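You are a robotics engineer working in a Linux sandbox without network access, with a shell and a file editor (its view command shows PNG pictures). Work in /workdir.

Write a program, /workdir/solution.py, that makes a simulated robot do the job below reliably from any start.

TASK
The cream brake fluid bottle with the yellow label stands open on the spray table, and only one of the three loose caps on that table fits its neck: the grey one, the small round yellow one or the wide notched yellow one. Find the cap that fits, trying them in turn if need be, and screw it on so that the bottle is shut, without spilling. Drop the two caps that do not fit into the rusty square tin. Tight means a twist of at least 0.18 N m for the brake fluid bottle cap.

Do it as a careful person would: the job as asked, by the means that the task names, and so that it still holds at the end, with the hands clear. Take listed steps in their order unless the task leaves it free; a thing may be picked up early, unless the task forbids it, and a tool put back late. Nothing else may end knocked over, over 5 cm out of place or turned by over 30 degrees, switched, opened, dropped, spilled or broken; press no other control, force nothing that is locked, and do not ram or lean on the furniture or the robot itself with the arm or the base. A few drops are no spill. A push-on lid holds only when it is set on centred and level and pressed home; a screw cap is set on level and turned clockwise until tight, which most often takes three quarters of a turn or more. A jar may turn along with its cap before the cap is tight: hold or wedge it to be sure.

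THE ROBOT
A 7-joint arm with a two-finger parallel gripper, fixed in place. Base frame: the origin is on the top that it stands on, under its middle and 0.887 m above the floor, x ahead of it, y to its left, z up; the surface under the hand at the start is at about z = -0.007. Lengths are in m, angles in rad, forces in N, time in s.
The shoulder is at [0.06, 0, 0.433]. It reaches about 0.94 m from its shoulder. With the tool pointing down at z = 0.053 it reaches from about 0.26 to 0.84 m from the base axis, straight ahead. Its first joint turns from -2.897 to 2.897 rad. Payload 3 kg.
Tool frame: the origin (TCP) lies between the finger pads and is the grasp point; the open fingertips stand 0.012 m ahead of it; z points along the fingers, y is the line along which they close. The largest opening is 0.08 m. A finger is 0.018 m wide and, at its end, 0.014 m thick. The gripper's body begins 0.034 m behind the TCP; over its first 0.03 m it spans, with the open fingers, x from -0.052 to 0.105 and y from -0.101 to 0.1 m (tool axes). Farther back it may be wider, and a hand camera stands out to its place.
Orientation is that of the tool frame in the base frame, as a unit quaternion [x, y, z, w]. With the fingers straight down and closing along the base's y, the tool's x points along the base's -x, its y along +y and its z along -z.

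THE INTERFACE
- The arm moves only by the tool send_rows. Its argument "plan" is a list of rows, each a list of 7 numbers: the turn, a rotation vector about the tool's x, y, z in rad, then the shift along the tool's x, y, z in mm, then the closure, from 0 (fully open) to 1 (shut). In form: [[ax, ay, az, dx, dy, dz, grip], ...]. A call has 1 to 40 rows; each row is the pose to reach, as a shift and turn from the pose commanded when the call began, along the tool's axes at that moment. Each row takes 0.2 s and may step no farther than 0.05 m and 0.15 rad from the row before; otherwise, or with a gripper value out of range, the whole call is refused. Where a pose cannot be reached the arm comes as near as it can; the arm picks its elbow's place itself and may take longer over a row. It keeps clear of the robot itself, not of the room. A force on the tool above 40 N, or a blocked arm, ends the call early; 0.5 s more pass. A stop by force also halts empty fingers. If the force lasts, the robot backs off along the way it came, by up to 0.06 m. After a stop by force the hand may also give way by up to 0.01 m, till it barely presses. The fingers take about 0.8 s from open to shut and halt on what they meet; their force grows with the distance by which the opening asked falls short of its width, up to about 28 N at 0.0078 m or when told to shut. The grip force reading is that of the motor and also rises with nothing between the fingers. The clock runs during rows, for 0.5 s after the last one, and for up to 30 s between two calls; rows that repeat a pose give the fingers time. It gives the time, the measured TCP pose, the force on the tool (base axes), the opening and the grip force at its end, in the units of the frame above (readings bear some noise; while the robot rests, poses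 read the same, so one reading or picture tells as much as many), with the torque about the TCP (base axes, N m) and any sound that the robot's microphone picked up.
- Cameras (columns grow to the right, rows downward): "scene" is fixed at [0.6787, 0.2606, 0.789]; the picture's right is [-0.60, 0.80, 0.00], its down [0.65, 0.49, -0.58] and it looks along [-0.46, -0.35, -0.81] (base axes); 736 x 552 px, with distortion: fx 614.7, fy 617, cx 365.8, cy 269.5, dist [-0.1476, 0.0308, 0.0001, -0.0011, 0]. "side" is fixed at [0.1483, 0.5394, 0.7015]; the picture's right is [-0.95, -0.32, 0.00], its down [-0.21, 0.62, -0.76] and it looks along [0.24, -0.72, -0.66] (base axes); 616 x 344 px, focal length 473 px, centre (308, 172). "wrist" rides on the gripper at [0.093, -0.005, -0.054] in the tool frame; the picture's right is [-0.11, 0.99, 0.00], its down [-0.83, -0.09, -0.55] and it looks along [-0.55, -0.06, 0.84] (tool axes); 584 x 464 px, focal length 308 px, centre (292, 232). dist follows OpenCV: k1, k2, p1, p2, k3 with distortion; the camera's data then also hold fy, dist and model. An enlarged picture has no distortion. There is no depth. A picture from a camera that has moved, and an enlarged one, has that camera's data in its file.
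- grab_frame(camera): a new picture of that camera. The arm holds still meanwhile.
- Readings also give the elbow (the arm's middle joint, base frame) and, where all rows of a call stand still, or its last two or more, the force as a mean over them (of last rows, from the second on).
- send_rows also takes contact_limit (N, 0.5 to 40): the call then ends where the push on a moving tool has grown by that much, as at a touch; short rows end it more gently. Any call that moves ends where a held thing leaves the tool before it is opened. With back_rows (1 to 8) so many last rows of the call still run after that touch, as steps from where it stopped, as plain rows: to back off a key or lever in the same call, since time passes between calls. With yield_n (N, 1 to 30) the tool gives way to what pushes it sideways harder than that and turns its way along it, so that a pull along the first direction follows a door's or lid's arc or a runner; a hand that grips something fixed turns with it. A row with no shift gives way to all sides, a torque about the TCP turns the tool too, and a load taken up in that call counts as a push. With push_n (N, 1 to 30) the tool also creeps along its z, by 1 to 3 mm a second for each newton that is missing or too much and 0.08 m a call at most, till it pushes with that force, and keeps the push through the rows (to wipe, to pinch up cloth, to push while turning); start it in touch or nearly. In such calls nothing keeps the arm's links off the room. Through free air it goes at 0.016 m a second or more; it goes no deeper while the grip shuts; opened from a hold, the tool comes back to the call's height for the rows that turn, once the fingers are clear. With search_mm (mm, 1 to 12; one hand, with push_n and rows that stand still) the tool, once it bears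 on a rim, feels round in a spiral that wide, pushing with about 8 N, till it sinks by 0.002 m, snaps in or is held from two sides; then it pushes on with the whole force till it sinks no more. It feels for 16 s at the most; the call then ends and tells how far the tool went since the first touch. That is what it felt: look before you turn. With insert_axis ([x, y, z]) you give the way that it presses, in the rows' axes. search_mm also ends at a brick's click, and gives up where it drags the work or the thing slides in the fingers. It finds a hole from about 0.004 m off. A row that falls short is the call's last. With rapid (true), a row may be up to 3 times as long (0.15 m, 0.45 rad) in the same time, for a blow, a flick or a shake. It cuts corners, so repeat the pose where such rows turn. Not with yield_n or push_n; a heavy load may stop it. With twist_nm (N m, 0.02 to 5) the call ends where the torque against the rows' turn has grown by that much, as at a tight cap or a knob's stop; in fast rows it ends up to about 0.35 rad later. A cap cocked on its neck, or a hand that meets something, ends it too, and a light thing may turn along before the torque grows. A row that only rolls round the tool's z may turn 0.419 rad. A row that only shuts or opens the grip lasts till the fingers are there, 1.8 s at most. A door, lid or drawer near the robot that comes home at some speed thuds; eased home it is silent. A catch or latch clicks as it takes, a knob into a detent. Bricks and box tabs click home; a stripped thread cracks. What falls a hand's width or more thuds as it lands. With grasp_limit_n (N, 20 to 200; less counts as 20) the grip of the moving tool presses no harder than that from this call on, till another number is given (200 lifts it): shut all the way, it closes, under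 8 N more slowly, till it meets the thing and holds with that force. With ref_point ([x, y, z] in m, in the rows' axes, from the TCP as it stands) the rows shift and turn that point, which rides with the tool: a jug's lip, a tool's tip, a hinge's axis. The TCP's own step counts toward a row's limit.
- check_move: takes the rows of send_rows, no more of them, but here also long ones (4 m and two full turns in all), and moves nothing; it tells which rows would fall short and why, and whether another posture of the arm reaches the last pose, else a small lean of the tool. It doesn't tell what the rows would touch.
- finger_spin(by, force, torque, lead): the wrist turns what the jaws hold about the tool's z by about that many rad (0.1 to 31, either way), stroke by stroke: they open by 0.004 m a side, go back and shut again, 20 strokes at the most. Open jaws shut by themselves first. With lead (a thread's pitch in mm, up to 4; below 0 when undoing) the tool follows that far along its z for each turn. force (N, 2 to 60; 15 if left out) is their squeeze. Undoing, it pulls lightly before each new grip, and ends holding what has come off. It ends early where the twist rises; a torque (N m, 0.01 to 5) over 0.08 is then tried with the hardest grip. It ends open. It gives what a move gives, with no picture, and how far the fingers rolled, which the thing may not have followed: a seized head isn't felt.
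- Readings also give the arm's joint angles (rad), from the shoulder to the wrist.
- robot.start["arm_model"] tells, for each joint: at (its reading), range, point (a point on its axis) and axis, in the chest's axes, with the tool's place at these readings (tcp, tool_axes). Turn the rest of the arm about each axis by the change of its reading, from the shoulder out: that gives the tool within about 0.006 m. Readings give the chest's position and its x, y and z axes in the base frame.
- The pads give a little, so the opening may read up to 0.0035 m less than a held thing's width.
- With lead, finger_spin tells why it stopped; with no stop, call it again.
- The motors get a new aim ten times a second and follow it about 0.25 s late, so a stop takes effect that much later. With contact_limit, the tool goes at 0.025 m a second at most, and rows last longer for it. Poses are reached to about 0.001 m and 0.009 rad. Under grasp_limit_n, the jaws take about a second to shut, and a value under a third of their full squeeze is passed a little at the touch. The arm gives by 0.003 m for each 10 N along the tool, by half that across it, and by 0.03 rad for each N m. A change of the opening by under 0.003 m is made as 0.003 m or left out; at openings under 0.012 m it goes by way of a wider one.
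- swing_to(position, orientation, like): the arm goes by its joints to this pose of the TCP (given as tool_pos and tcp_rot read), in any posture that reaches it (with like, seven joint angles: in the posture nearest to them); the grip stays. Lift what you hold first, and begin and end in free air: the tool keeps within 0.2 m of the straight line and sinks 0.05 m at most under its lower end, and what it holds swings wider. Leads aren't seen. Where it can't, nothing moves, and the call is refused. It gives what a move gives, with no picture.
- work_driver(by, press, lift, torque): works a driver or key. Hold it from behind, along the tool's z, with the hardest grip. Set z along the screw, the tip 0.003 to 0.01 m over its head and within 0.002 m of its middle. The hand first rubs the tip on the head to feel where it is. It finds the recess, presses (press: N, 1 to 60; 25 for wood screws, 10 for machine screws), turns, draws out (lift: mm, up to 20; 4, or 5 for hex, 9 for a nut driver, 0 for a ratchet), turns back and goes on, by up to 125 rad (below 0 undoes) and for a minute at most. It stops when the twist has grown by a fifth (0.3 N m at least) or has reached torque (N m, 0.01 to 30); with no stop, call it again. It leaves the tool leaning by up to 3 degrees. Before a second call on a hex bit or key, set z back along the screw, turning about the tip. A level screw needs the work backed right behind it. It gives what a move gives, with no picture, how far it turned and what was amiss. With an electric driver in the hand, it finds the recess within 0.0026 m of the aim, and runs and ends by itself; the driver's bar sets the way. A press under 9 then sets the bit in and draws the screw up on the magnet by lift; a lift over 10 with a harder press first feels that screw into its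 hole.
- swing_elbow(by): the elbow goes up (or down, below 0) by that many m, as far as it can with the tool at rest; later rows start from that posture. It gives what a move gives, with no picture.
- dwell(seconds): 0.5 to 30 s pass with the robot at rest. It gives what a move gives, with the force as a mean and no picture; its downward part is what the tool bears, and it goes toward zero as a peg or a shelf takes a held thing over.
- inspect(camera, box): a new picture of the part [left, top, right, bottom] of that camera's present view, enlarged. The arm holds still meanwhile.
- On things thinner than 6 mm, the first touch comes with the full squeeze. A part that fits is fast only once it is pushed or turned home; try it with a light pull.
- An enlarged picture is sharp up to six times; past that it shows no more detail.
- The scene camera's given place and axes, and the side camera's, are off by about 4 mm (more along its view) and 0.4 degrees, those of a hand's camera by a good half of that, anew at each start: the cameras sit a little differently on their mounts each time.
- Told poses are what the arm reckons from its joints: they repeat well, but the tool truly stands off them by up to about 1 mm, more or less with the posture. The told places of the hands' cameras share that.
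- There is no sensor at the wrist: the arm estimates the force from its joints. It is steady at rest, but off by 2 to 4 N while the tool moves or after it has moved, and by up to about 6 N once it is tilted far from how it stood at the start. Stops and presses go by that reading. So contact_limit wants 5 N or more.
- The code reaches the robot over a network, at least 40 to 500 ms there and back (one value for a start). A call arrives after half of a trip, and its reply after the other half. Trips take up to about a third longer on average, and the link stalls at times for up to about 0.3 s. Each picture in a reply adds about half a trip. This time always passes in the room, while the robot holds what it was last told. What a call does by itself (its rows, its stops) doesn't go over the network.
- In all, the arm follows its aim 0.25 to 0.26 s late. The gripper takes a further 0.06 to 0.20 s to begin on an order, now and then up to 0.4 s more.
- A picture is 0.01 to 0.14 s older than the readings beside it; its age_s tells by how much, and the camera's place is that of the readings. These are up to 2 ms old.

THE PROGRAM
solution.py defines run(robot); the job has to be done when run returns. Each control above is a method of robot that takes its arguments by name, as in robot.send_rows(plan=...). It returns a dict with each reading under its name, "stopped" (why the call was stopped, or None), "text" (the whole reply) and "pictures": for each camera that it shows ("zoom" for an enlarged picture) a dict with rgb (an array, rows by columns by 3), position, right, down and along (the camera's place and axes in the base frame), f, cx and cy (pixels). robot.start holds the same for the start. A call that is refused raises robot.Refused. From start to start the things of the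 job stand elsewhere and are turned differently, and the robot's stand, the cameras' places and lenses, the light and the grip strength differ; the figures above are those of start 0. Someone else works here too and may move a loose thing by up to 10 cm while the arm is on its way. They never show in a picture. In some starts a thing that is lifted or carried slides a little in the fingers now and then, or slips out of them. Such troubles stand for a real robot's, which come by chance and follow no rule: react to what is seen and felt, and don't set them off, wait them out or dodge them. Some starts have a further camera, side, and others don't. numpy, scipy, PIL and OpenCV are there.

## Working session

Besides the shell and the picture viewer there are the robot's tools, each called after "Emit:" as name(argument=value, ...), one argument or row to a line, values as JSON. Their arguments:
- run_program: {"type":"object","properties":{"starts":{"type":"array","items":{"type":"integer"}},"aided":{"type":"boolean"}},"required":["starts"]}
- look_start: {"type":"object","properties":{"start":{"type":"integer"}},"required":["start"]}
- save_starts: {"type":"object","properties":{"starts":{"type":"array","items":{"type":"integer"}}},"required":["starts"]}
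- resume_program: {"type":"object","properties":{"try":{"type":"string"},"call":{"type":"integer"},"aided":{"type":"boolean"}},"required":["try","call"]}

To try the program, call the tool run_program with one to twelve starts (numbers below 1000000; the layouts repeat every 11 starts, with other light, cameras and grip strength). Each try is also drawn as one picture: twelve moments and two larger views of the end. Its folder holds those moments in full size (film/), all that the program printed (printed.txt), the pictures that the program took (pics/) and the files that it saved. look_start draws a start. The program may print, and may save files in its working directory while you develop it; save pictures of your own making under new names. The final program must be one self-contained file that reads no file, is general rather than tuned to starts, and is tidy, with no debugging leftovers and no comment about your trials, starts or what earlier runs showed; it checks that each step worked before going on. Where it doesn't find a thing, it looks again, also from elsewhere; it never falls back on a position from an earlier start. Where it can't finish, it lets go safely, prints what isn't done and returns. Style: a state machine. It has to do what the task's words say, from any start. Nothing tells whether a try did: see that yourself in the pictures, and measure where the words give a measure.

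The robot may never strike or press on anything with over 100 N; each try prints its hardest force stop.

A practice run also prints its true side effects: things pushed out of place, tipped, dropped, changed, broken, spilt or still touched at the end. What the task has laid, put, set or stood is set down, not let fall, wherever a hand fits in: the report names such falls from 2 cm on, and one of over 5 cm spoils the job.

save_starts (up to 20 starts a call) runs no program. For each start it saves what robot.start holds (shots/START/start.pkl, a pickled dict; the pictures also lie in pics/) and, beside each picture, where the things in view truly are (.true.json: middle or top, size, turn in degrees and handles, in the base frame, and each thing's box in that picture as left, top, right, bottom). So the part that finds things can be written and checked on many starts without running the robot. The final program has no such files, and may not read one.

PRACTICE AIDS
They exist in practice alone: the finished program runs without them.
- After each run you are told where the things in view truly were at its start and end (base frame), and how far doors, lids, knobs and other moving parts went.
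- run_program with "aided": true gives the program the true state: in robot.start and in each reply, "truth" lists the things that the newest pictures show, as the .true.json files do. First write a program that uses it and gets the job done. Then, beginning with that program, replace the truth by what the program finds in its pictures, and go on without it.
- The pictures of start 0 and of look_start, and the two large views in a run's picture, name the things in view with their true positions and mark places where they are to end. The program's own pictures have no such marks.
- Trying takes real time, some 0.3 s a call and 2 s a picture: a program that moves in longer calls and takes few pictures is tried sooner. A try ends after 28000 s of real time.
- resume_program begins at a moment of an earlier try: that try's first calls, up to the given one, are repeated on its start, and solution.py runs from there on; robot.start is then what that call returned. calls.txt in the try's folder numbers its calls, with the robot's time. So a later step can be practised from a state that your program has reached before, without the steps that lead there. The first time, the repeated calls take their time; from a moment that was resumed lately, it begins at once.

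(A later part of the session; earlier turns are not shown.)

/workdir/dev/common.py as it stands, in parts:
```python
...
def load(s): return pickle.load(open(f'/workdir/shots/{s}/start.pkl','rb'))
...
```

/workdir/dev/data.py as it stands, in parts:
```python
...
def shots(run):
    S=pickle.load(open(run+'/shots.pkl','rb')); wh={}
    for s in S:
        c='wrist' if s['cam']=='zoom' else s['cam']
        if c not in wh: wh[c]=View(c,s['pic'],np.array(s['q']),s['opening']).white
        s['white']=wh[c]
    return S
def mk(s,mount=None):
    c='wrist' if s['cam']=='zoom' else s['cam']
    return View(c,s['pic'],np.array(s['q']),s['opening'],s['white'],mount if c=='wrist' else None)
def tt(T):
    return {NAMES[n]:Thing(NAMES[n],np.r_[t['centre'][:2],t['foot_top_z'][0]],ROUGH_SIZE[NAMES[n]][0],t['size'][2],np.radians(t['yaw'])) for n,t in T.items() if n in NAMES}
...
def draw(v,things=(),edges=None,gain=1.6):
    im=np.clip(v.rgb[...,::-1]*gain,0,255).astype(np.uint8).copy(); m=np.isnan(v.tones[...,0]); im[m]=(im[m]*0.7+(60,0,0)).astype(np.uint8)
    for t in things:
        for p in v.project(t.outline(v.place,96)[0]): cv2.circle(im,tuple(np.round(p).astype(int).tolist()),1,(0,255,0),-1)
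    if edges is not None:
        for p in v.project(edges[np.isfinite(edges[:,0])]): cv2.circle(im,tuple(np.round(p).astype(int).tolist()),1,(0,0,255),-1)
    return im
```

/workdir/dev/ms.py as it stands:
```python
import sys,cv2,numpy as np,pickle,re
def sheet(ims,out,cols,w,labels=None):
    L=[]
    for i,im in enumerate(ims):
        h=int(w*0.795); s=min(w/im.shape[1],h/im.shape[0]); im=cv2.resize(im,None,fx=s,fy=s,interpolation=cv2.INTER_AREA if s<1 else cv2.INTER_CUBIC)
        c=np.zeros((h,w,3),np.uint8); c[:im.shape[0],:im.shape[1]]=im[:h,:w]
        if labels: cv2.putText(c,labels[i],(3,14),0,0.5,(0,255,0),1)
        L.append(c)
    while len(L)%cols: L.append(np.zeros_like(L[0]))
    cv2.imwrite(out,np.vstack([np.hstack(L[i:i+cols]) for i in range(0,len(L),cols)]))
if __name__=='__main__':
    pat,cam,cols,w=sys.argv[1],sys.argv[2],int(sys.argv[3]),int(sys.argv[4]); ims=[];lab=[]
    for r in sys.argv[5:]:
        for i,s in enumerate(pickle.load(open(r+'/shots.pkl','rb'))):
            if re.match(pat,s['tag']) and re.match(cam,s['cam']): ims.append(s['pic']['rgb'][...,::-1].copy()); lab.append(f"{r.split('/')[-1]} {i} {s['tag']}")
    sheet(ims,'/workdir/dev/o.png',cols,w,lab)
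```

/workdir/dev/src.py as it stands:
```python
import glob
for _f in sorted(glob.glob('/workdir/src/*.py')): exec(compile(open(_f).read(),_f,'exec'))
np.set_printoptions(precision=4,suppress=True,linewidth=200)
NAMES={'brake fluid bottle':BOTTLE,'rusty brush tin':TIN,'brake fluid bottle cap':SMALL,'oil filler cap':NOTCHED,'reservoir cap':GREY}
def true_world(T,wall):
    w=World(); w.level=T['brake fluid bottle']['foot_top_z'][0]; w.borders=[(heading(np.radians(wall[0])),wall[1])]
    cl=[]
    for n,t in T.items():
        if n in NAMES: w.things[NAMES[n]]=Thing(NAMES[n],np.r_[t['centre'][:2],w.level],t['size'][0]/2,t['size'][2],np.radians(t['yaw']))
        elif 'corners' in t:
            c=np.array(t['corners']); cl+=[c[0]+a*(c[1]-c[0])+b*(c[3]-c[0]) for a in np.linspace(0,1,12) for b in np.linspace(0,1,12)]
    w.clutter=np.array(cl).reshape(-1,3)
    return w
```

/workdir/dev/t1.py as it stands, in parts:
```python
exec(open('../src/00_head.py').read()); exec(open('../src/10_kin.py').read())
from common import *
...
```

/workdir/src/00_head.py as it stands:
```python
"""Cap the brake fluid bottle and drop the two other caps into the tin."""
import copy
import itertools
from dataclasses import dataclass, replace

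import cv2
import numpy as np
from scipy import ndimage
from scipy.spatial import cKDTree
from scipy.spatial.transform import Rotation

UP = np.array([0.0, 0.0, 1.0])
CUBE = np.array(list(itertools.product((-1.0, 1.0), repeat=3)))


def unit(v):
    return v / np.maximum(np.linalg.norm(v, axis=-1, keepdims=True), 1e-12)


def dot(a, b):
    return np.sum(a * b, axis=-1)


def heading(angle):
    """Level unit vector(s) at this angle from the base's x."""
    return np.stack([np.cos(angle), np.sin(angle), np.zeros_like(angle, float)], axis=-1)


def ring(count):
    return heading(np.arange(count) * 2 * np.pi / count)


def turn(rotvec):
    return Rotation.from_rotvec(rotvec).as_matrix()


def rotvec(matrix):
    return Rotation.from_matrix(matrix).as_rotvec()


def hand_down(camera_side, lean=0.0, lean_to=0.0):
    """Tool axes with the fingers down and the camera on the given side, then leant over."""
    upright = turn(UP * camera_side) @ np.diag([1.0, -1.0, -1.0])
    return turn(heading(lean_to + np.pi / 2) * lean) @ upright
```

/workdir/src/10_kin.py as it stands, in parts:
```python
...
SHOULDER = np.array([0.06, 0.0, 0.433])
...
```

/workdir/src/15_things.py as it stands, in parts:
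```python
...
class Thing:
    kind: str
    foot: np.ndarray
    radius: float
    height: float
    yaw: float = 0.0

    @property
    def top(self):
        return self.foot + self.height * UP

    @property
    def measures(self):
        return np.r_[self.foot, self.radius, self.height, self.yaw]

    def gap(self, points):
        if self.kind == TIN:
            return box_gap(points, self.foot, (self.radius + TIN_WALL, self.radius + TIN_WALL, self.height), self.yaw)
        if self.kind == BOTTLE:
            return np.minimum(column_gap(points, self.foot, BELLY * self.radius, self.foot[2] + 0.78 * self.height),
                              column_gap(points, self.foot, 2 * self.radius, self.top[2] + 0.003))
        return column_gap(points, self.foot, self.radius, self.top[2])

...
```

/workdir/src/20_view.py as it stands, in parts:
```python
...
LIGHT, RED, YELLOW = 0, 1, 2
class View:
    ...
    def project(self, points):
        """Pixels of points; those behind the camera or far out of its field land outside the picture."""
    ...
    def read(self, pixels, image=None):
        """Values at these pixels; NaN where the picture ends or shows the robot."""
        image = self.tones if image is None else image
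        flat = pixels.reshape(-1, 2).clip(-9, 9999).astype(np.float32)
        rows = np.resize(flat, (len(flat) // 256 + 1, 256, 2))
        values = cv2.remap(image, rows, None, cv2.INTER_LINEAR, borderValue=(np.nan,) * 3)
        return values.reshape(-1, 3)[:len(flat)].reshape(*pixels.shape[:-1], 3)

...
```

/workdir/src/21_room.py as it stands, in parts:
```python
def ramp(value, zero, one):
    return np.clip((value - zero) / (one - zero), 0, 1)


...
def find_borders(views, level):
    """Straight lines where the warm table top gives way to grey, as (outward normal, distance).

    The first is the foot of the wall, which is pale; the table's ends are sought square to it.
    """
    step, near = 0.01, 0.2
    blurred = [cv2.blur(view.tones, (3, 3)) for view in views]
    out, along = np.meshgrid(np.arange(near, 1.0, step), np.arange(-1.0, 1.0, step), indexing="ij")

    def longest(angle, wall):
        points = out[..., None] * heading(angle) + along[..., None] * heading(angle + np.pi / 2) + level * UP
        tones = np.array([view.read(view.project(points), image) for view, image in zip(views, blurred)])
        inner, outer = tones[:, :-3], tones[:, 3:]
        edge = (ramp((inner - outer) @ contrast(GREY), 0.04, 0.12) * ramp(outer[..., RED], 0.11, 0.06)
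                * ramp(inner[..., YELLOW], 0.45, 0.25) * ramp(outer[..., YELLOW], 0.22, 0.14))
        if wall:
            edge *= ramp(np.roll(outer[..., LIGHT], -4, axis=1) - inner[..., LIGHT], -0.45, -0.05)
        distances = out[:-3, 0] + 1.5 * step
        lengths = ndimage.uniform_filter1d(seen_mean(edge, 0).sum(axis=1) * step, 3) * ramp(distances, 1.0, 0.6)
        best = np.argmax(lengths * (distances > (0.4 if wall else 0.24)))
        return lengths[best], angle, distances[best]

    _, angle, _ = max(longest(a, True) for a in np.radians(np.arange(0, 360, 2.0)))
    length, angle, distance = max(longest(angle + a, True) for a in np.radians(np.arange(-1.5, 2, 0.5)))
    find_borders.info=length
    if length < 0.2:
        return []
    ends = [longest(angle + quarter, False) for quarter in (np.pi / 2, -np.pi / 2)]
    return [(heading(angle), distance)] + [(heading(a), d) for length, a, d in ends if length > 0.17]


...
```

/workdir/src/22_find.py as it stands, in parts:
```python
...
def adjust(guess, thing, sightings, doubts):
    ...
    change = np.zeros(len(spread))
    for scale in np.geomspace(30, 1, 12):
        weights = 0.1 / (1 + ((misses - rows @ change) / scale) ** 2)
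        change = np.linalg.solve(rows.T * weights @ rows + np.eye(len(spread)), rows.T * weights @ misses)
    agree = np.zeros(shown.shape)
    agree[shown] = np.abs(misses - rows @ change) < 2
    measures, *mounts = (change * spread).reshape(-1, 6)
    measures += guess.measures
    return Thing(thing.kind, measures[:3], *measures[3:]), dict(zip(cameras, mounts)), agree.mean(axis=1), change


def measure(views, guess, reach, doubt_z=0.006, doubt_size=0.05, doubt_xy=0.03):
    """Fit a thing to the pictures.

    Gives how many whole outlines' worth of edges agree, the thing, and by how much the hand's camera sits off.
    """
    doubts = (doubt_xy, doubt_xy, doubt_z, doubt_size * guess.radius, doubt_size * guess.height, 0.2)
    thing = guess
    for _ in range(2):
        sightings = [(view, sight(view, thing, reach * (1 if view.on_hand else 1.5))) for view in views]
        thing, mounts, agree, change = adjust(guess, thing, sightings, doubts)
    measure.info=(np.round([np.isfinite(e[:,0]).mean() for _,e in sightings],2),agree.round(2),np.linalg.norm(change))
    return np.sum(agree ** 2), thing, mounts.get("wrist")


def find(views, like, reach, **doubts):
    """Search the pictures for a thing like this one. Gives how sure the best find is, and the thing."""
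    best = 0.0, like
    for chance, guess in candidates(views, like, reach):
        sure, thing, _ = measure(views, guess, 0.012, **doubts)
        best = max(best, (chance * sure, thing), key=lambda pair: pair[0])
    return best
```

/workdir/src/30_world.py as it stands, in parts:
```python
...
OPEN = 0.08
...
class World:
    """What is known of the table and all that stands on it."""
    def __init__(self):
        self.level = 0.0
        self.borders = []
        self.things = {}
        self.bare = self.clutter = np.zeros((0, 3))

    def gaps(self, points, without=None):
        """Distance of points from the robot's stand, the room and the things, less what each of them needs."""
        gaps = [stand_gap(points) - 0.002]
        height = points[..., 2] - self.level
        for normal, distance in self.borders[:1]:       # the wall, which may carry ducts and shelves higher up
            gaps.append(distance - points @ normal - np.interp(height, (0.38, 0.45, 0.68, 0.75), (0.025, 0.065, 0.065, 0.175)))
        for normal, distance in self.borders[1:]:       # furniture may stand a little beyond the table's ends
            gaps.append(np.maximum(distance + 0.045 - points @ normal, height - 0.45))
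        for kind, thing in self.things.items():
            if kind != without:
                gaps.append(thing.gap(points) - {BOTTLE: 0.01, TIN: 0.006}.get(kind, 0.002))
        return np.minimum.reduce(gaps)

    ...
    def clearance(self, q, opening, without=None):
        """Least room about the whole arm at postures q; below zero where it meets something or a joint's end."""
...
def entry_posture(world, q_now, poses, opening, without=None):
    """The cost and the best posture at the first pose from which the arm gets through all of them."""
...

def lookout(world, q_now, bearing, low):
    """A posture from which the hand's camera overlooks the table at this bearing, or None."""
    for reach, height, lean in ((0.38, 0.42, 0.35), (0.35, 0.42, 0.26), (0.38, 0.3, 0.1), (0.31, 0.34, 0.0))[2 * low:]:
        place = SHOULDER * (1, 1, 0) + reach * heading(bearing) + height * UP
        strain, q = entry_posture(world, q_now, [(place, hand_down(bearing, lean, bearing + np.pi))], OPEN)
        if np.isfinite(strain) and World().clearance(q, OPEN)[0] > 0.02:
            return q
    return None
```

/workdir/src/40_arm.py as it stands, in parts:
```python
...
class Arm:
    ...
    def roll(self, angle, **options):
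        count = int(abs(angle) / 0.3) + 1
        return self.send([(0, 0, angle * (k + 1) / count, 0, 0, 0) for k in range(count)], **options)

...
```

```bash
cd /workdir && dev/lg 031_start14 | grep -B7 'note'; echo ------16; dev/lg 031_start16 | grep -B4 note | head -16; echo -----19;  dev/lg 031_start19 | grep -B2 -A3 'passed its'; for r in runs/031*; do echo $r; grep -h -E 'touch F|twists|peck' $r/log.txt | cut -c1-170; done
```

```text
0 == survey small yellow cap t=0
17 found tin 3.48 <tin [179.8 338.4  -0.9  59.1 124.   35.5]>
17 found bottle 3.49 <bottl [343.   84.   -1.3  10.1 143.2   0. ]>
17 found small yellow cap 6.98 <small [272.6 -15.2  -0.8  16.8  13.7   0. ]>
17 found notched yellow cap 5.02 <notch [323.6 196.5   0.5  23.   19.3   0. ]>
17 found grey cap 6.67 <grey  [185.7 -23.2  -2.4  25.9  13.7   0. ]>
17 == gauge small yellow cap t=26
17 == note small yellow cap the arm has no free way t=26
--
210 watch tin 0.91 5.9
210 watch bottle 0.38 12.5
212    MOVED oil filler cap [0.323, 0.195, 0.008] [0.365, 0.22, 0.008] 0 at pick notched yellow cap
213    MOVED oil filler cap [0.365, 0.22, 0.008] [0.37, 0.223, 0.008] 0 at pick notched yellow cap
215 watch tin 0.42 12.8
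215 watch bottle 0.40 6.7
216 confirm 0.01 <notch [348.3 212.1  -2.   23.4  19.6  -0. ]>
216 == note notched yellow cap the notched yellow cap is not where it was t=301
------16
187 watch tin 0.55 2.4
187 watch bottle 1.05 5.8
192 watch tin 0.14 2.3
192 watch bottle 0.29 101.9
192 == note notched yellow cap the bottle has been moved t=253
--
221 watch tin 0.58 2.2
221 watch bottle 1.06 6.6
226 watch tin 0.14 2.5
226 watch bottle 0.31 102.9
226 == note notched yellow cap the bottle has been moved t=301
--
253 watch tin 0.53 1.4
253 watch bottle 1.06 5.9
258 watch tin 0.14 3.1
258 watch bottle 0.29 102.1
-----19
81 == screw small yellow cap t=108
113 == tighten small yellow cap t=160
150    call 150 send_rows ['stopped in row 4: the force on the tool passed its limit at 47 N'] [0.0909, 0.313, 0.1439]
152    call 152 send_rows ['stopped in row 4: the force on the tool passed its limit at 46 N'] [0.0905, 0.3128, 0.1435]
175 twists [-0.    0.08  0.23  0.31  0.29] idle 0.116 0.059
183 shut 1.00 <small [ 89.5 309.1 129.   16.8  13.2  -0. ]>
184 == pick notched yellow cap t=246
runs/031_start0
54 touch False error -0.0 level -6.4 [0.9 0.7 2.2]
74 peck 0.78 <bottl [390.5 -53.8  -6.4  11.3 143.9  -0. ]> [0. 0. 0.] at [-0.454  -0.3999  5.9155]
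169 twists [0.1  0.1  0.17 0.3  0.3 ] idle 0.079 0.069
runs/031_start14
77 touch False error 0.9 level -2.0 [-0.2  0.3 -1. ]
97 peck 0.66 <bottl [342.3  85.   -2.   11.4 145.5   0. ]> [0. 0. 0.] at [0.2972 0.1958 7.1484]
195 twists [-0.01  0.07  0.2   0.24  0.23  0.29] idle 0.073 0.055
runs/031_start15
54 touch False error 3.1 level -5.4 [1.4 0.  0.7]
74 peck 0.47 <bottl [374.8 270.3  -5.4  11.4 144.9  -0. ]> [0. 0. 0.] at [-0.4563  0.0646  6.4152]
172 twists [0.   0.06 0.16 0.17 0.29 0.3 ] idle -0.119 0.086
runs/031_start16
58 touch False error -2.1 level -8.5 [-2.  -0.8  0.8]
78 peck 0.63 <bottl [484.7 -46.   -8.5  11.4 144.4  -0. ]> [0. 0. 0.] at [-0.2382  0.4944  6.119 ]
174 twists [0.04 0.08 0.2  0.2  0.32 0.3 ] idle -0.062 0.053
runs/031_start17
57 touch False error 0.1 level -6.2 [ 0.7 -1.2  2.3]
77 peck 0.94 <bottl [ 340.3 -146.1   -6.2   11.4  145.3   -0. ]> [0. 0. 0.] at [ 0.2423 -0.4516  6.5401]
172 twists [0.06 0.14 0.26 0.23 0.24] idle -0.058 0.043
runs/031_start19
59 touch False error -0.7 level -6.4 [-0.1 -2.   1.1]
81 peck 1.00 <bottl [ 93.6 317.1  -6.4  11.3 144.6   0. ]> [0. 0. 0.] at [-0.262  -0.745   5.9277]
175 twists [-0.    0.08  0.23  0.31  0.29] idle 0.116 0.059
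runs/031_start20
55 touch False error 5.4 level -0.9 [0.4 0.6 1.3]
75 peck 0.78 <bottl [551.1  57.9  -0.9  11.4 143.9  -0. ]> [0. 0. 0.] at [-0.116  -0.2591  5.9695]
172 twists [0.06 0.13 0.16 0.24 0.27 0.34] idle 0.055 0.056
runs/031_start21
78 touch False error 2.4 level -3.9 [-0.2 -1.   2.3]
runs/031_start7
54 touch False error 0.6 level -4.6 [-0.5  1.1  1. ]
74 peck 0.71 <bottl [ 448.2 -284.5   -4.6   11.4  145.5   -0. ]> [0. 0. 0.] at [ 0.4712 -0.0628  6.9175]
167 twists [0.07 0.11 0.19 0.31 0.28] idle 0.060 0.089
```

```bash
cd /workdir && grep -h -B2 MOVED runs/0[12]*/log.txt 2>/dev/null | grep MOVED | grep -v -i 'at drop' | head; grep -l 'MOVED rusty' runs/*/log.txt runs/*/printed.txt; cat > dev/q2.py <<'E'
from data import *
RUNS={0:'031_start0',1:'030_start12',2:'030_start13',3:'031_start14',4:'031_start15',5:'031_start16',6:'031_start17',7:'031_start7',8:'031_start19',9:'031_start20',10:'031_start21'}
if __name__=='__main__':
  ims=[];lab=[]
  for L,r in RUNS.items():
    S=shots('/workdir/runs/'+r); n=next(i for i,s in enumerate(S) if s['tag'].startswith('gauge') or i>13 and s['n']>17)
    V=[mk(s) for s in S[:n]]
    b=find_borders(V,0.0); T=tt(S[min(n+20,len(S)-1)]['T']|S[n-1]['T'])
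    home=np.degrees(np.arctan2(*(np.array(S[0]['place'])-SHOULDER)[1::-1]))
    print(L,'home %.0f'%home,np.round(S[0]['place'],2),[(round(np.degrees(np.arctan2(n_[1],n_[0]))),round(d,3)) for n_,d in b],{k[:4]:(round(np.degrees(np.arctan2(*(t.foot-SHOULDER)[1::-1]))-home),round(np.hypot(*(t.foot-SHOULDER)[:2]),2)) for k,t in T.items()})
    v=[v for v in V if v.camera=='scene'][0]; im=draw(v,gain=1.2)
    for nn,d in b:
        for p in v.project(nn*d+np.outer(np.linspace(-1,1,100),np.cross(UP,nn))): cv2.circle(im,tuple(np.round(p).astype(int).tolist()),2,(0,0,255),-1)
    ims.append(im); lab.append(str(L))
  sheet(ims,'/workdir/dev/o.png',4,480,lab)
E
python3 dev/q2.py | sed 's/np.float64//g'
```

```text
   MOVED brake fluid bottle cap [0.261, -0.124, 0.0] [0.261, -0.124, 0.061] 0 at gripped small yellow cap
   MOVED oil filler cap [0.421, 0.113, 0.003] [0.41, 0.13, 0.003] 0 at gripped notched yellow cap
   MOVED oil filler cap [0.41, 0.13, 0.003] [0.398, 0.14, 0.061] 0 at gripped notched yellow cap
   MOVED brake fluid bottle cap [0.301, -0.255, 0.002] [0.302, -0.254, 0.062] 1 at gripped small yellow cap
   MOVED brake fluid bottle [0.453, -0.286, 0.068] [0.448, -0.285, 0.068] 0 at screw
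   MOVED brake fluid bottle [0.451, -0.288, 0.068] [0.448, -0.285, 0.068] 0 at screw
   MOVED oil filler cap [0.294, 0.035, 0.005] [0.294, 0.035, 0.066] 0 at gripped notched yellow cap
   MOVED oil filler cap [0.489, -0.015, 0.104] [0.492, -0.019, 0.007] 0 at intin notched yellow cap
   MOVED reservoir cap [0.277, -0.153, 0.002] [0.277, -0.153, 0.062] 0 at gripped grey cap
   MOVED reservoir cap [0.49, -0.015, 0.1] [0.49, -0.015, 0.024] 0 at intin grey cap
runs/021_start21/log.txt
0 home -12 [ 0.47 -0.09  0.35] [(-47, (0.565)), (43, (0.675)), (-137, (0.335))] {'bott': (3, (0.34)), 'grey': (4, (0.22)), 'tin': (16, (0.43)), 'notc': (29, (0.38)), 'smal': (-20, (0.24))}
1 home 30 [0.43 0.22 0.33] [(88, (0.595)), (178, (0.345)), (-2, (0.515))] {'bott': (3, (0.43)), 'grey': (16, (0.39)), 'tin': (66, (0.31)), 'notc': (17, (0.28)), 'smal': (16, (0.53))}
2 home -30 [ 0.42 -0.21  0.39] [(-93, (0.595)), (-3, (0.685)), (178, (0.335))] {'bott': (-30, (0.26)), 'grey': (-70, (0.22)), 'tin': (-10, (0.5)), 'notc': (22, (0.31)), 'smal': (-65, (0.35))}
3 home -7 [ 0.48 -0.05  0.34] [(-6, (0.595)), (84, (0.705)), (-96, (0.325))] {'bott': (24, (0.3)), 'grey': (-3, (0.13)), 'tin': (77, (0.36)), 'notc': (44, (0.33)), 'smal': (3, (0.21))}
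4 home 88 [0.08 0.51 0.4 ] [(-1, (0.595)), (-91, (0.305))] {'bott': (-47, (0.42)), 'grey': (-25, (0.21)), 'tin': (-14, (0.55)), 'notc': (-26, (0.36)), 'smal': (-55, (0.29))}
5 home -33 [ 0.42 -0.24  0.34] [(-40, (0.585)), (50, (0.705)), (-130, (0.315))] {'bott': (27, (0.43)), 'grey': (31, (0.27)), 'tin': (57, (0.32)), 'notc': (64, (0.49)), 'smal': (22, (0.33))}
6 home -39 [ 0.4  -0.28  0.42] [(-46, (0.595)), (44, (0.715)), (-136, (0.305))] {'bott': (12, (0.32)), 'grey': (-14, (0.25)), 'tin': (40, (0.48)), 'notc': (52, (0.31)), 'smal': (-5, (0.37))}
7 home -20 [ 0.46 -0.15  0.41] [(-88, (0.525)), (-179, (0.285))] {'bott': (-16, (0.48)), 'grey': (-15, (0.27)), 'tin': (18, (0.43)), 'notc': (29, (0.24)), 'smal': (-26, (0.35))}
8 home 106 [-0.08  0.48  0.38] [(-5, (0.535)), (-95, (0.285))] {'bott': (-22, (0.32)), 'grey': (-85, (0.11)), 'tin': (-46, (0.4)), 'notc': (-27, (0.5)), 'smal': (-104, (0.22))}
9 home 1 [0.48 0.01 0.35] [(-41, (0.595)), (-131, (0.305))] {'bott': (5, (0.49)), 'grey': (-18, (0.22)), 'tin': (25, (0.37)), 'notc': (12, (0.21)), 'smal': (-41, (0.33))}
10 home 33 [0.47 0.27 0.33] [(-49, (0.595)), (41, (0.725)), (-139, (0.295))] {'bott': (-31, (0.43)), 'grey': (-67, (0.22)), 'tin': (-7, (0.41)), 'notc': (-22, (0.31)), 'smal': (-82, (0.27))}
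```

View /workdir/dev/o.png

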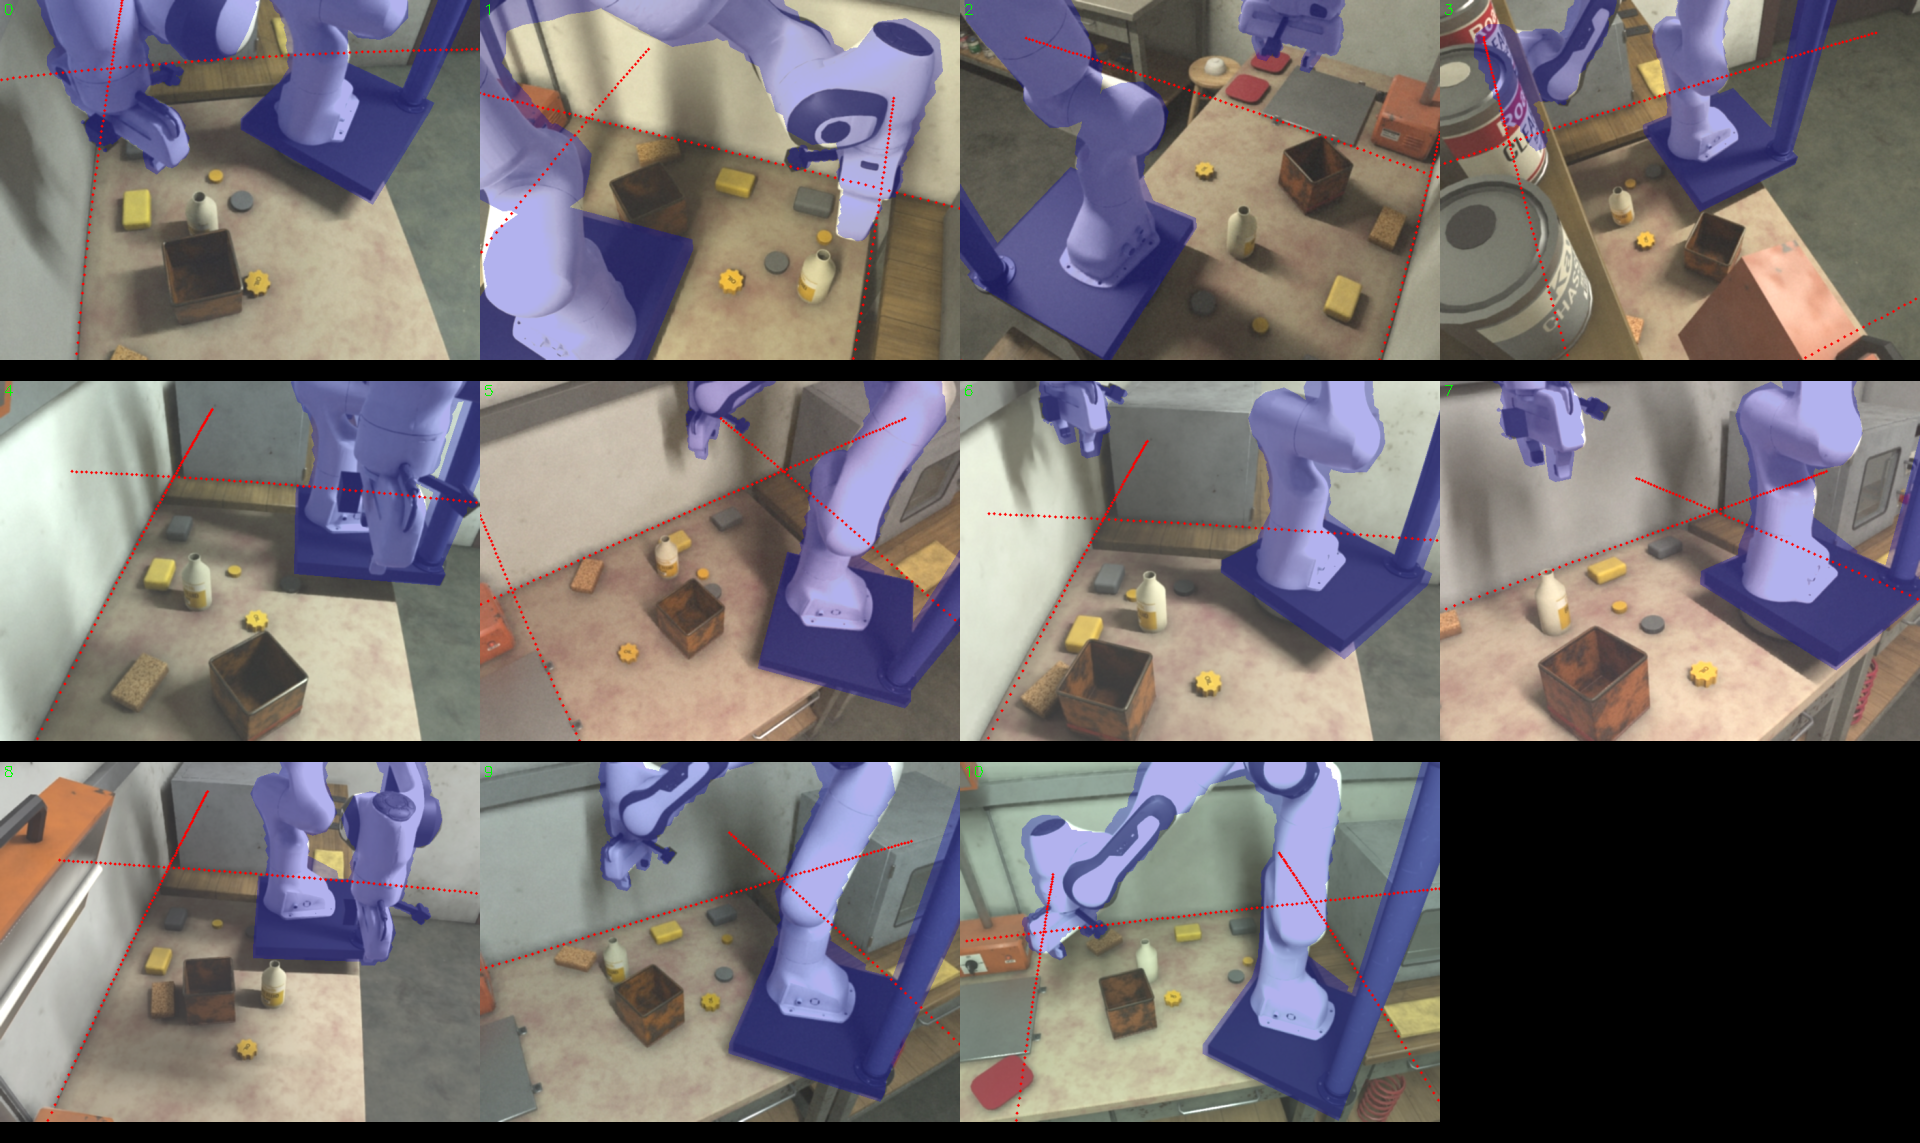

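```bash
cd /workdir && cat > dev/ang.py <<'E'
import pickle,sys,numpy as np
def ang(run):
    S=pickle.load(open(run+'/shots.pkl','rb'))
    C,B='brake fluid bottle cap','brake fluid bottle'
    a=[s for s in S if s['tag'].startswith('seat')]; b=[s for s in S if s['tag'].startswith('tighten')]
    if not a or not b: return None
    a,b=a[-1]['T'],b[-1]['T']
    return 'turn %.0f  bottle turned %.0f shift %.1f  cap top-over-bottle %.1f -> %.1f tilt %s'%((a[C]['yaw']-a[B]['yaw']-b[C]['yaw']+b[B]['yaw'])%360,(a[B]['yaw']-b[B]['yaw'])%360,1000*np.linalg.norm(np.subtract(a[B]['centre'],b[B]['centre'])),1000*(a[C]['centre'][2]-a[B]['centre'][2]),1000*(b[C]['centre'][2]-b[B]['centre'][2]),b[C].get('tilt'))
if __name__=='__main__':
    for r in sys.argv[1:]: print(r,ang(r))
E
python3 dev/ang.py runs/03[01]*; sed -n '148,153p' runs/031_start19/calls.txt | cut -c1-400; grep -B3 -A2 'MOVED rusty' runs/021_start21/log.txt | cut -c1-200
```

```text
runs/030_start12 turn 264  bottle turned 20 shift 3.2  cap top-over-bottle 73.0 -> 70.0 tilt 0
runs/030_start13 turn 263  bottle turned 6 shift 2.0  cap top-over-bottle 73.0 -> 70.0 tilt 0
runs/031_start0 turn 263  bottle turned 18 shift 4.0  cap top-over-bottle 73.0 -> 70.0 tilt 0
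runs/031_start14 turn 270  bottle turned 17 shift 4.0  cap top-over-bottle 73.0 -> 70.0 tilt 0
runs/031_start15 turn 270  bottle turned 18 shift 3.6  cap top-over-bottle 73.0 -> 70.0 tilt 0
runs/031_start16 turn 270  bottle turned 13 shift 4.1  cap top-over-bottle 72.0 -> 69.0 tilt 0
runs/031_start17 turn 265  bottle turned 17 shift 7.2  cap top-over-bottle 73.0 -> 70.0 tilt 0
runs/031_start19 turn 269  bottle turned 12 shift 7.6  cap top-over-bottle 73.0 -> 70.0 tilt 0
runs/031_start20 turn 269  bottle turned 18 shift 1.0  cap top-over-bottle 73.0 -> 70.0 tilt 0
runs/031_start21 None
runs/031_start7 turn 266  bottle turned 12 shift 3.0  cap top-over-bottle 73.0 -> 69.0 tilt 0
148 194.6 s send_rows
149 196.1 s send_rows
150 197.8 s send_rows
151 199.2 s send_rows
152 200.8 s send_rows
153 202.3 s send_rows
  open (164.0, -18.0, [0.485, 0.015, 0.068], [0.485, 0.015, 0.138], 0)
TORQUE slip 0.222 bias 0.003 sd 0.073 rel 263
notched yellow cap grasp -0.08726646259971647 [0.     0.     0.0152] [-0.0406  0.0391  0.2447  2.7735  0.0732  0.2479 -0.3902]
   MOVED rusty brush tin [0.428, 0.182, 0.058] [0.52, 0.198, 0.058] 0 at high notched yellow cap
   inhand gripped notched yellow cap t=234.2 [0.8098 0.0248 4.2466] 0 0.052 32.0
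   MOVED oil filler cap [0.36, 0.063, 0.005] [0.355, 0.06, 0.066] 0 at gripped notched yellow cap
```

```bash
cd /workdir && python3 - <<'E'
import pickle,glob,numpy as np
from scipy.spatial.transform import Rotation as R
for r in sorted(glob.glob('runs/03[01]*')):
    S=pickle.load(open(r+'/shots.pkl','rb'))
    out=[]
    for i,s in enumerate(S):
        if s['tag'].startswith('drop') and s['cam']=='wrist' and S[i-1]['tag']==s['tag']:
            t=s['T']['oil filler cap' if 'notch' in s['tag'] else 'reservoir cap']; A=R.from_quat(s['rot']).as_matrix()
            out.append((s['tag'][5:9],np.round(1000*(np.array(t['centre'])-s['place'])@A,0).tolist(),t.get('tilt'),s['opening'],round((t['yaw']-np.degrees(np.arctan2(A[1,0],A[0,0])))%45)))
    print(r,out)
E
cd dev; python3 ms.py 'drop notch' wrist 4 480 ../runs/031_start7 ../runs/031_start0 ../runs/031_start14
```

```text
runs/030_start12 [('notc', [-0.0, -1.0, 5.0], 0, 0.0495, 11), ('grey', [1.0, -0.0, 10.0], 15, 0.0509, 17)]
runs/030_start13 [('notc', [1.0, 2.0, 5.0], 0, 0.0515, 41), ('grey', [-2.0, -1.0, 7.0], 0, 0.0505, 22), ('grey', [-1.0, 2.0, 8.0], 0, 0.0505, 21)]
runs/031_start0 [('notc', [3.0, 1.0, 5.0], 25, 0.0502, 13), ('grey', [-117.0, -188.0, 205.0], 0, 0.051, 26)]
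runs/031_start14 [('notc', [-1.0, -0.0, 5.0], 0, 0.0511, 44), ('grey', [-6.0, 0.0, 6.0], 50, 0.0514, 40)]
runs/031_start15 [('notc', [0.0, 0.0, 6.0], 0, 0.0505, 4), ('grey', [-12.0, -0.0, 14.0], 44, 0.0505, 6)]
runs/031_start16 [('grey', [1.0, 1.0, 9.0], 5, 0.0507, 9)]
runs/031_start17 [('notc', [1.0, 1.0, 5.0], 0, 0.0508, 22), ('grey', [1.0, -0.0, 8.0], 1, 0.0508, 41)]
runs/031_start19 [('notc', [1.0, -0.0, 5.0], 0, 0.0511, 34), ('grey', [2.0, 0.0, 17.0], 50, 0.0504, 29)]
runs/031_start20 [('notc', [-1.0, 0.0, 5.0], 0, 0.052, 29), ('grey', [1.0, -0.0, 7.0], 0, 0.0511, 23)]
runs/031_start21 []
runs/031_start7 [('notc', [2.0, 0.0, 12.0], 0, 0.0493, 12)]
```

View /workdir/dev/o.png

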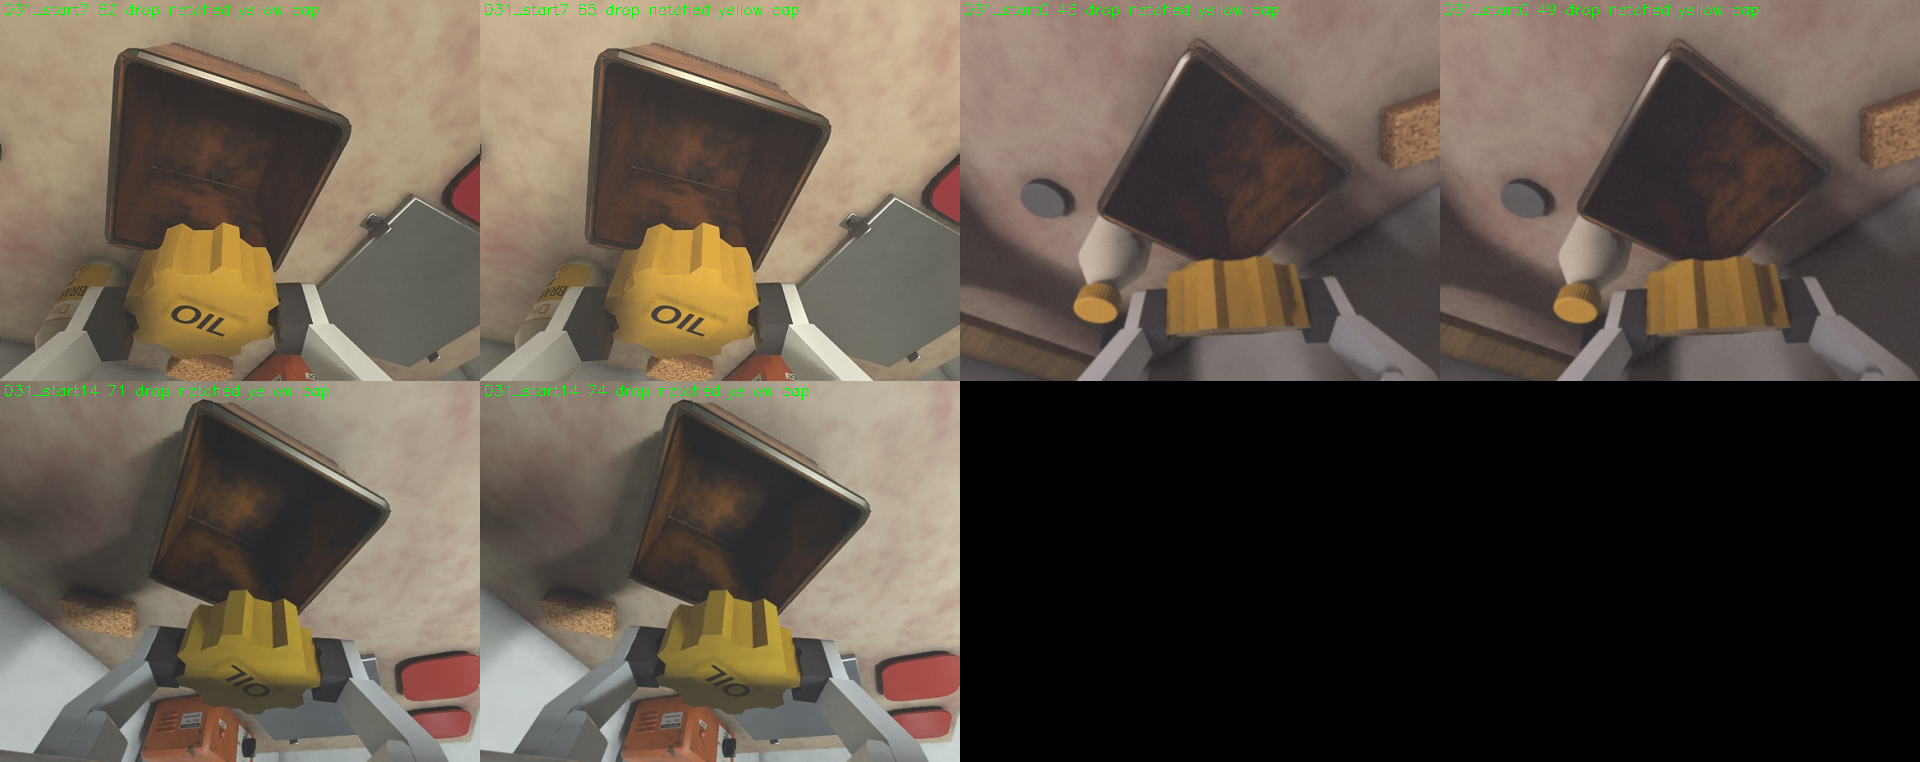

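```bash
cd /workdir && python3 - <<'E'
def sub(p,pairs):
    s=open(p).read()
    for a,b in pairs:
        assert s.count(a)==1,(p,a,s.count(a))
        s=s.replace(a,b)
    open(p,'w').write(s)
sub('src/15_things.py',[("""    yaw: float = 0.0

""","""    yaw: float = 0.0
    doubt_z: float = 0.006          # how far a new measurement may move its foot up or down
    doubt_size: float = 0.05        # and by what share it may change its size

"""),
("""    def gap(self, points):""","""    def moved(self, place):
        return replace(self, foot=np.r_[place[:2], self.foot[2]])

    def gap(self, points):""")])
sub('src/00_head.py',[("""def heading(angle):""","""def apart(a, b):
    \"\"\"Level distance between places.\"\"\"
    return np.linalg.norm((a - b)[..., :2], axis=-1)


def heading(angle):""")])
sub('src/22_find.py',[
("""    return Thing(thing.kind, measures[:3], *measures[3:]), dict(zip(cameras, mounts)), agree.mean(axis=1), change
""","""    thing = replace(guess, foot=measures[:3], radius=measures[3], height=measures[4], yaw=measures[5])
    return thing, dict(zip(cameras, mounts)), agree.mean(axis=1)
"""),
("def measure(views, guess, reach, doubt_z=0.006, doubt_size=0.05, doubt_xy=0.03):","def measure(views, guess, reach, doubt_xy=0.03):"),
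("doubts = (doubt_xy, doubt_xy, doubt_z, doubt_size * guess.radius, doubt_size * guess.height, 0.2)","doubts = (doubt_xy, doubt_xy, guess.doubt_z, guess.doubt_size * guess.radius, guess.doubt_size * guess.height, 0.2)"),
("thing, mounts, agree, change = adjust","thing, mounts, agree = adjust"),
("agree.round(2),np.linalg.norm(change))","agree.round(2))"),
("def find(views, like, reach, **doubts):","def find(views, like, reach):"),
("measure(views, guess, 0.012, **doubts)","measure(views, guess, 0.012)"),
])
sub('src/21_room.py',[
("""    \"\"\"Straight lines where the warm table top gives way to grey, as (outward normal, distance).

    The first is the foot of the wall, which is pale; the table's ends are sought square to it.
""","""    \"\"\"Straight lines where the warm table tops give way to grey, as (outward normal, distance).

    The first is the foot of the wall, which is pale; the feet of furniture at the sides are sought square to it.
"""),
("""        inner, outer = tones[:, :-3], tones[:, 3:]
""","""        inner, outer = tones[:, :-3], tones[:, 3:]
        beyond = np.roll(outer, -4, axis=1)
"""),
("""        if wall:
            edge *= ramp(np.roll(outer[..., LIGHT], -4, axis=1) - inner[..., LIGHT], -0.45, -0.05)
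""","""        edge *= ramp((beyond - inner)[..., LIGHT], -0.45, -0.05) if wall else ramp(beyond[..., RED], 0.11, 0.06)
"""),
("""    return [(heading(angle), distance)] +""","""    find_borders.info=length,ends
    return [(heading(angle), distance)] +"""),
])
E
sed -i "s/    print(L,'home/    print(np.round(find_borders.info[0],2),np.round(find_borders.info[1],2).tolist(),len(V),end=' ');print(L,'home/; s/,{k\[:4\].*/)/" dev/q2.py; python3 dev/q2.py | sed 's/np.float64//g'
```

```text
0.8 [[0.16, 7.03, 0.68], [0.39, 3.89, 0.34]] 10 0 home -12 [ 0.47 -0.09  0.35] [(-47, (0.565)), (-137, (0.335))]
0.57 [[0.24, 3.11, 0.35], [0.15, -0.03, 0.55]] 9 1 home 30 [0.43 0.22 0.33] [(88, (0.595)), (178, (0.345))]
0.82 [[0.23, 6.24, 0.69], [0.43, 3.1, 0.34]] 9 2 home -30 [ 0.42 -0.21  0.39] [(-93, (0.595)), (-3, (0.685)), (178, (0.335))]
0.79 [[0.18, 7.75, 0.71], [0.38, 4.61, 0.33]] 14 3 home -7 [ 0.48 -0.05  0.34] [(-6, (0.595)), (84, (0.705)), (-96, (0.325))]
1.02 [[0.09, 7.83, 0.72], [0.29, 4.69, 0.31]] 10 4 home 88 [0.08 0.51 0.4 ] [(-1, (0.595)), (-91, (0.305))]
0.69 [[0.19, 7.16, 0.71], [0.29, 4.01, 0.32]] 11 5 home -33 [ 0.42 -0.24  0.34] [(-40, (0.585)), (50, (0.705)), (-130, (0.315))]
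0.89 [[0.19, 7.05, 0.72], [0.33, 3.91, 0.31]] 11 6 home -39 [ 0.4  -0.28  0.42] [(-46, (0.595)), (44, (0.715)), (-136, (0.305))]
0.78 [[0.12, 6.31, 0.74], [0.41, 3.17, 0.29]] 10 7 home -20 [ 0.46 -0.15  0.41] [(-88, (0.525)), (-179, (0.285))]
0.97 [[0.17, 7.77, 0.74], [0.43, 4.63, 0.29]] 10 8 home 106 [-0.08  0.48  0.38] [(-5, (0.535)), (-95, (0.285))]
1.06 [[0.14, 7.13, 0.71], [0.26, 3.99, 0.31]] 11 9 home 1 [0.48 0.01 0.35] [(-41, (0.595)), (-131, (0.305))]
0.86 [[0.16, 7.01, 0.73], [0.24, 3.87, 0.3]] 11 10 home 33 [0.47 0.27 0.33] [(-49, (0.595)), (-139, (0.295))]
```

```bash
cd /workdir && cat > dev/ed.py <<'E'
def sub(p,pairs):
    p='/workdir/'+p; s=open(p).read()
    for a,b in pairs:
        assert s.count(a)==1,(p,a,s.count(a))
        s=s.replace(a,b)
    open(p,'w').write(s)
E
python3 - <<'E'
import sys; sys.path.insert(0,'dev')
from ed import sub
sub('src/30_world.py',[
("""        self.things = {}
        self.bare""","""        self.things = {}
        self.bumps = []         # places where the hand met something unseen
        self.bare"""),
("""        for normal, distance in self.borders[1:]:       # furniture may stand a little beyond the table's ends
            gaps.append(np.maximum(distance + 0.045 - points @ normal, height - 0.45))
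""","""        for normal, distance in self.borders[1:]:       # furniture beside the table
            gaps.append(np.maximum(distance - 0.025 - points @ normal, height - 0.45))
        for bump in self.bumps:
            gaps.append(np.linalg.norm(points - bump, axis=-1) - 0.04)
"""),
("def lookout(world, q_now, bearing, low):","def lookout(world, q_now, bearing):"),
("(0.31, 0.34, 0.0))[2 * low:]:","(0.31, 0.34, 0.0)):"),
])
E
cat > dev/q3.py <<'E'
from data import *
w=World(); q0=np.array([0.077, -0.269, -0.288, 2.585, -0.105, 0.819, -0.129])
for wall in (0.6,0.56,0.52,0.49):
  w.borders=[(heading(0.0),wall)]
  print('wall',wall)
  for reach,height,lean in ((0.38,0.42,0.35),(0.35,0.42,0.26),(0.38,0.3,0.1),(0.31,0.34,0),(0.33,0.42,0.2),(0.31,0.42,0.1),(0.31,0.42,0.2),(0.29,0.42,0.1),(0.28,0.42,0.0),(0.25,0.42,0)):
    o=[]
    for b in np.radians([0,30,60]):
        place=SHOULDER*(1,1,0)+reach*heading(b)+height*UP
        c,q=entry_posture(w,q0,[(place,hand_down(b,lean,b+np.pi))],OPEN)
        o.append('%.2f/%.3f/%.3f'%(c,World().clearance(q,OPEN)[0],w.clearance(q,OPEN)[0]) if np.isfinite(c) else '-')
    print('  ',reach,height,lean,o)
E
python3 dev/q3.py
```

```text
wall 0.6
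   0.38 0.42 0.35 ['0.93/0.071/0.015', '0.60/0.074/0.072', '0.76/0.074/0.074']
   0.35 0.42 0.26 ['0.47/0.050/0.037', '0.60/0.072/0.072', '0.76/0.072/0.072']
   0.38 0.3 0.1 ['0.35/0.076/0.033', '0.50/0.076/0.076', '0.66/0.076/0.076']
   0.31 0.34 0 ['1.05/0.066/0.066', '1.22/0.066/0.066', '1.37/0.066/0.066']
   0.33 0.42 0.2 ['0.47/0.060/0.051', '0.63/0.072/0.072', '0.79/0.072/0.072']
   0.31 0.42 0.1 ['0.50/0.060/0.060', '0.66/0.074/0.074', '0.82/0.074/0.074']
   0.31 0.42 0.2 ['1.09/0.055/0.055', '1.25/0.066/0.066', '1.40/0.066/0.066']
   0.29 0.42 0.1 ['0.81/0.056/0.056', '0.97/0.069/0.069', '1.12/0.069/0.069']
   0.28 0.42 0.0 ['0.55/0.059/0.059', '0.70/0.074/0.074', '0.87/0.074/0.074']
   0.25 0.42 0 ['1.13/0.057/0.057', '1.28/0.067/0.067', '1.44/0.067/0.067']
wall 0.56
   0.38 0.42 0.35 ['-', '0.60/0.074/0.032', '0.76/0.074/0.074']
   0.35 0.42 0.26 ['-', '0.60/0.072/0.051', '0.76/0.072/0.072']
   0.38 0.3 0.1 ['-', '0.50/0.076/0.053', '0.66/0.076/0.076']
   0.31 0.34 0 ['1.05/0.066/0.041', '1.22/0.066/0.066', '1.37/0.066/0.066']
   0.33 0.42 0.2 ['1.09/0.060/0.011', '0.63/0.072/0.064', '0.79/0.072/0.072']
   0.31 0.42 0.1 ['0.73/0.060/0.023', '0.66/0.074/0.074', '0.82/0.074/0.074']
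   0.31 0.42 0.2 ['1.09/0.055/0.031', '1.25/0.066/0.066', '1.40/0.066/0.066']
   0.29 0.42 0.1 ['0.81/0.056/0.043', '0.97/0.069/0.069', '1.12/0.069/0.069']
   0.28 0.42 0.0 ['0.55/0.059/0.046', '0.70/0.074/0.074', '0.87/0.074/0.074']
   0.25 0.42 0 ['1.13/0.057/0.057', '1.28/0.067/0.067', '1.44/0.067/0.067']
wall 0.52
   0.38 0.42 0.35 ['-', '-', '0.76/0.074/0.074']
   0.35 0.42 0.26 ['-', '1.24/0.072/0.011', '0.76/0.072/0.072']
   0.38 0.3 0.1 ['-', '1.06/0.076/0.013', '0.66/0.076/0.076']
   0.31 0.34 0 ['2.03/0.066/0.001', '1.22/0.066/0.052', '1.37/0.066/0.066']
   0.33 0.42 0.2 ['-', '0.84/0.072/0.024', '0.79/0.072/0.072']
   0.31 0.42 0.1 ['-', '0.66/0.074/0.034', '0.82/0.074/0.074']
   0.31 0.42 0.2 ['-', '1.25/0.066/0.041', '1.40/0.066/0.066']
   0.29 0.42 0.1 ['1.70/0.056/0.003', '0.97/0.069/0.051', '1.12/0.069/0.069']
   0.28 0.42 0.0 ['1.35/0.059/0.006', '0.70/0.074/0.054', '0.87/0.074/0.074']
   0.25 0.42 0 ['1.13/0.057/0.036', '1.28/0.067/0.067', '1.44/0.067/0.067']
wall 0.49
   0.38 0.42 0.35 ['-', '-', '0.76/0.074/0.074']
   0.35 0.42 0.26 ['-', '-', '0.76/0.072/0.072']
   0.38 0.3 0.1 ['-', '-', '0.66/0.076/0.076']
   0.31 0.34 0 ['-', '1.48/0.066/0.022', '1.37/0.066/0.066']
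   0.33 0.42 0.2 ['-', '-', '0.79/0.072/0.072']
   0.31 0.42 0.1 ['-', '1.53/0.074/0.004', '0.82/0.074/0.074']
   0.31 0.42 0.2 ['-', '1.88/0.066/0.011', '1.40/0.066/0.066']
   0.29 0.42 0.1 ['-', '1.26/0.069/0.021', '1.12/0.069/0.069']
   0.28 0.42 0.0 ['-', '0.92/0.074/0.024', '0.87/0.074/0.074']
   0.25 0.42 0 ['1.93/0.057/0.006', '1.28/0.067/0.050', '1.44/0.067/0.067']
```

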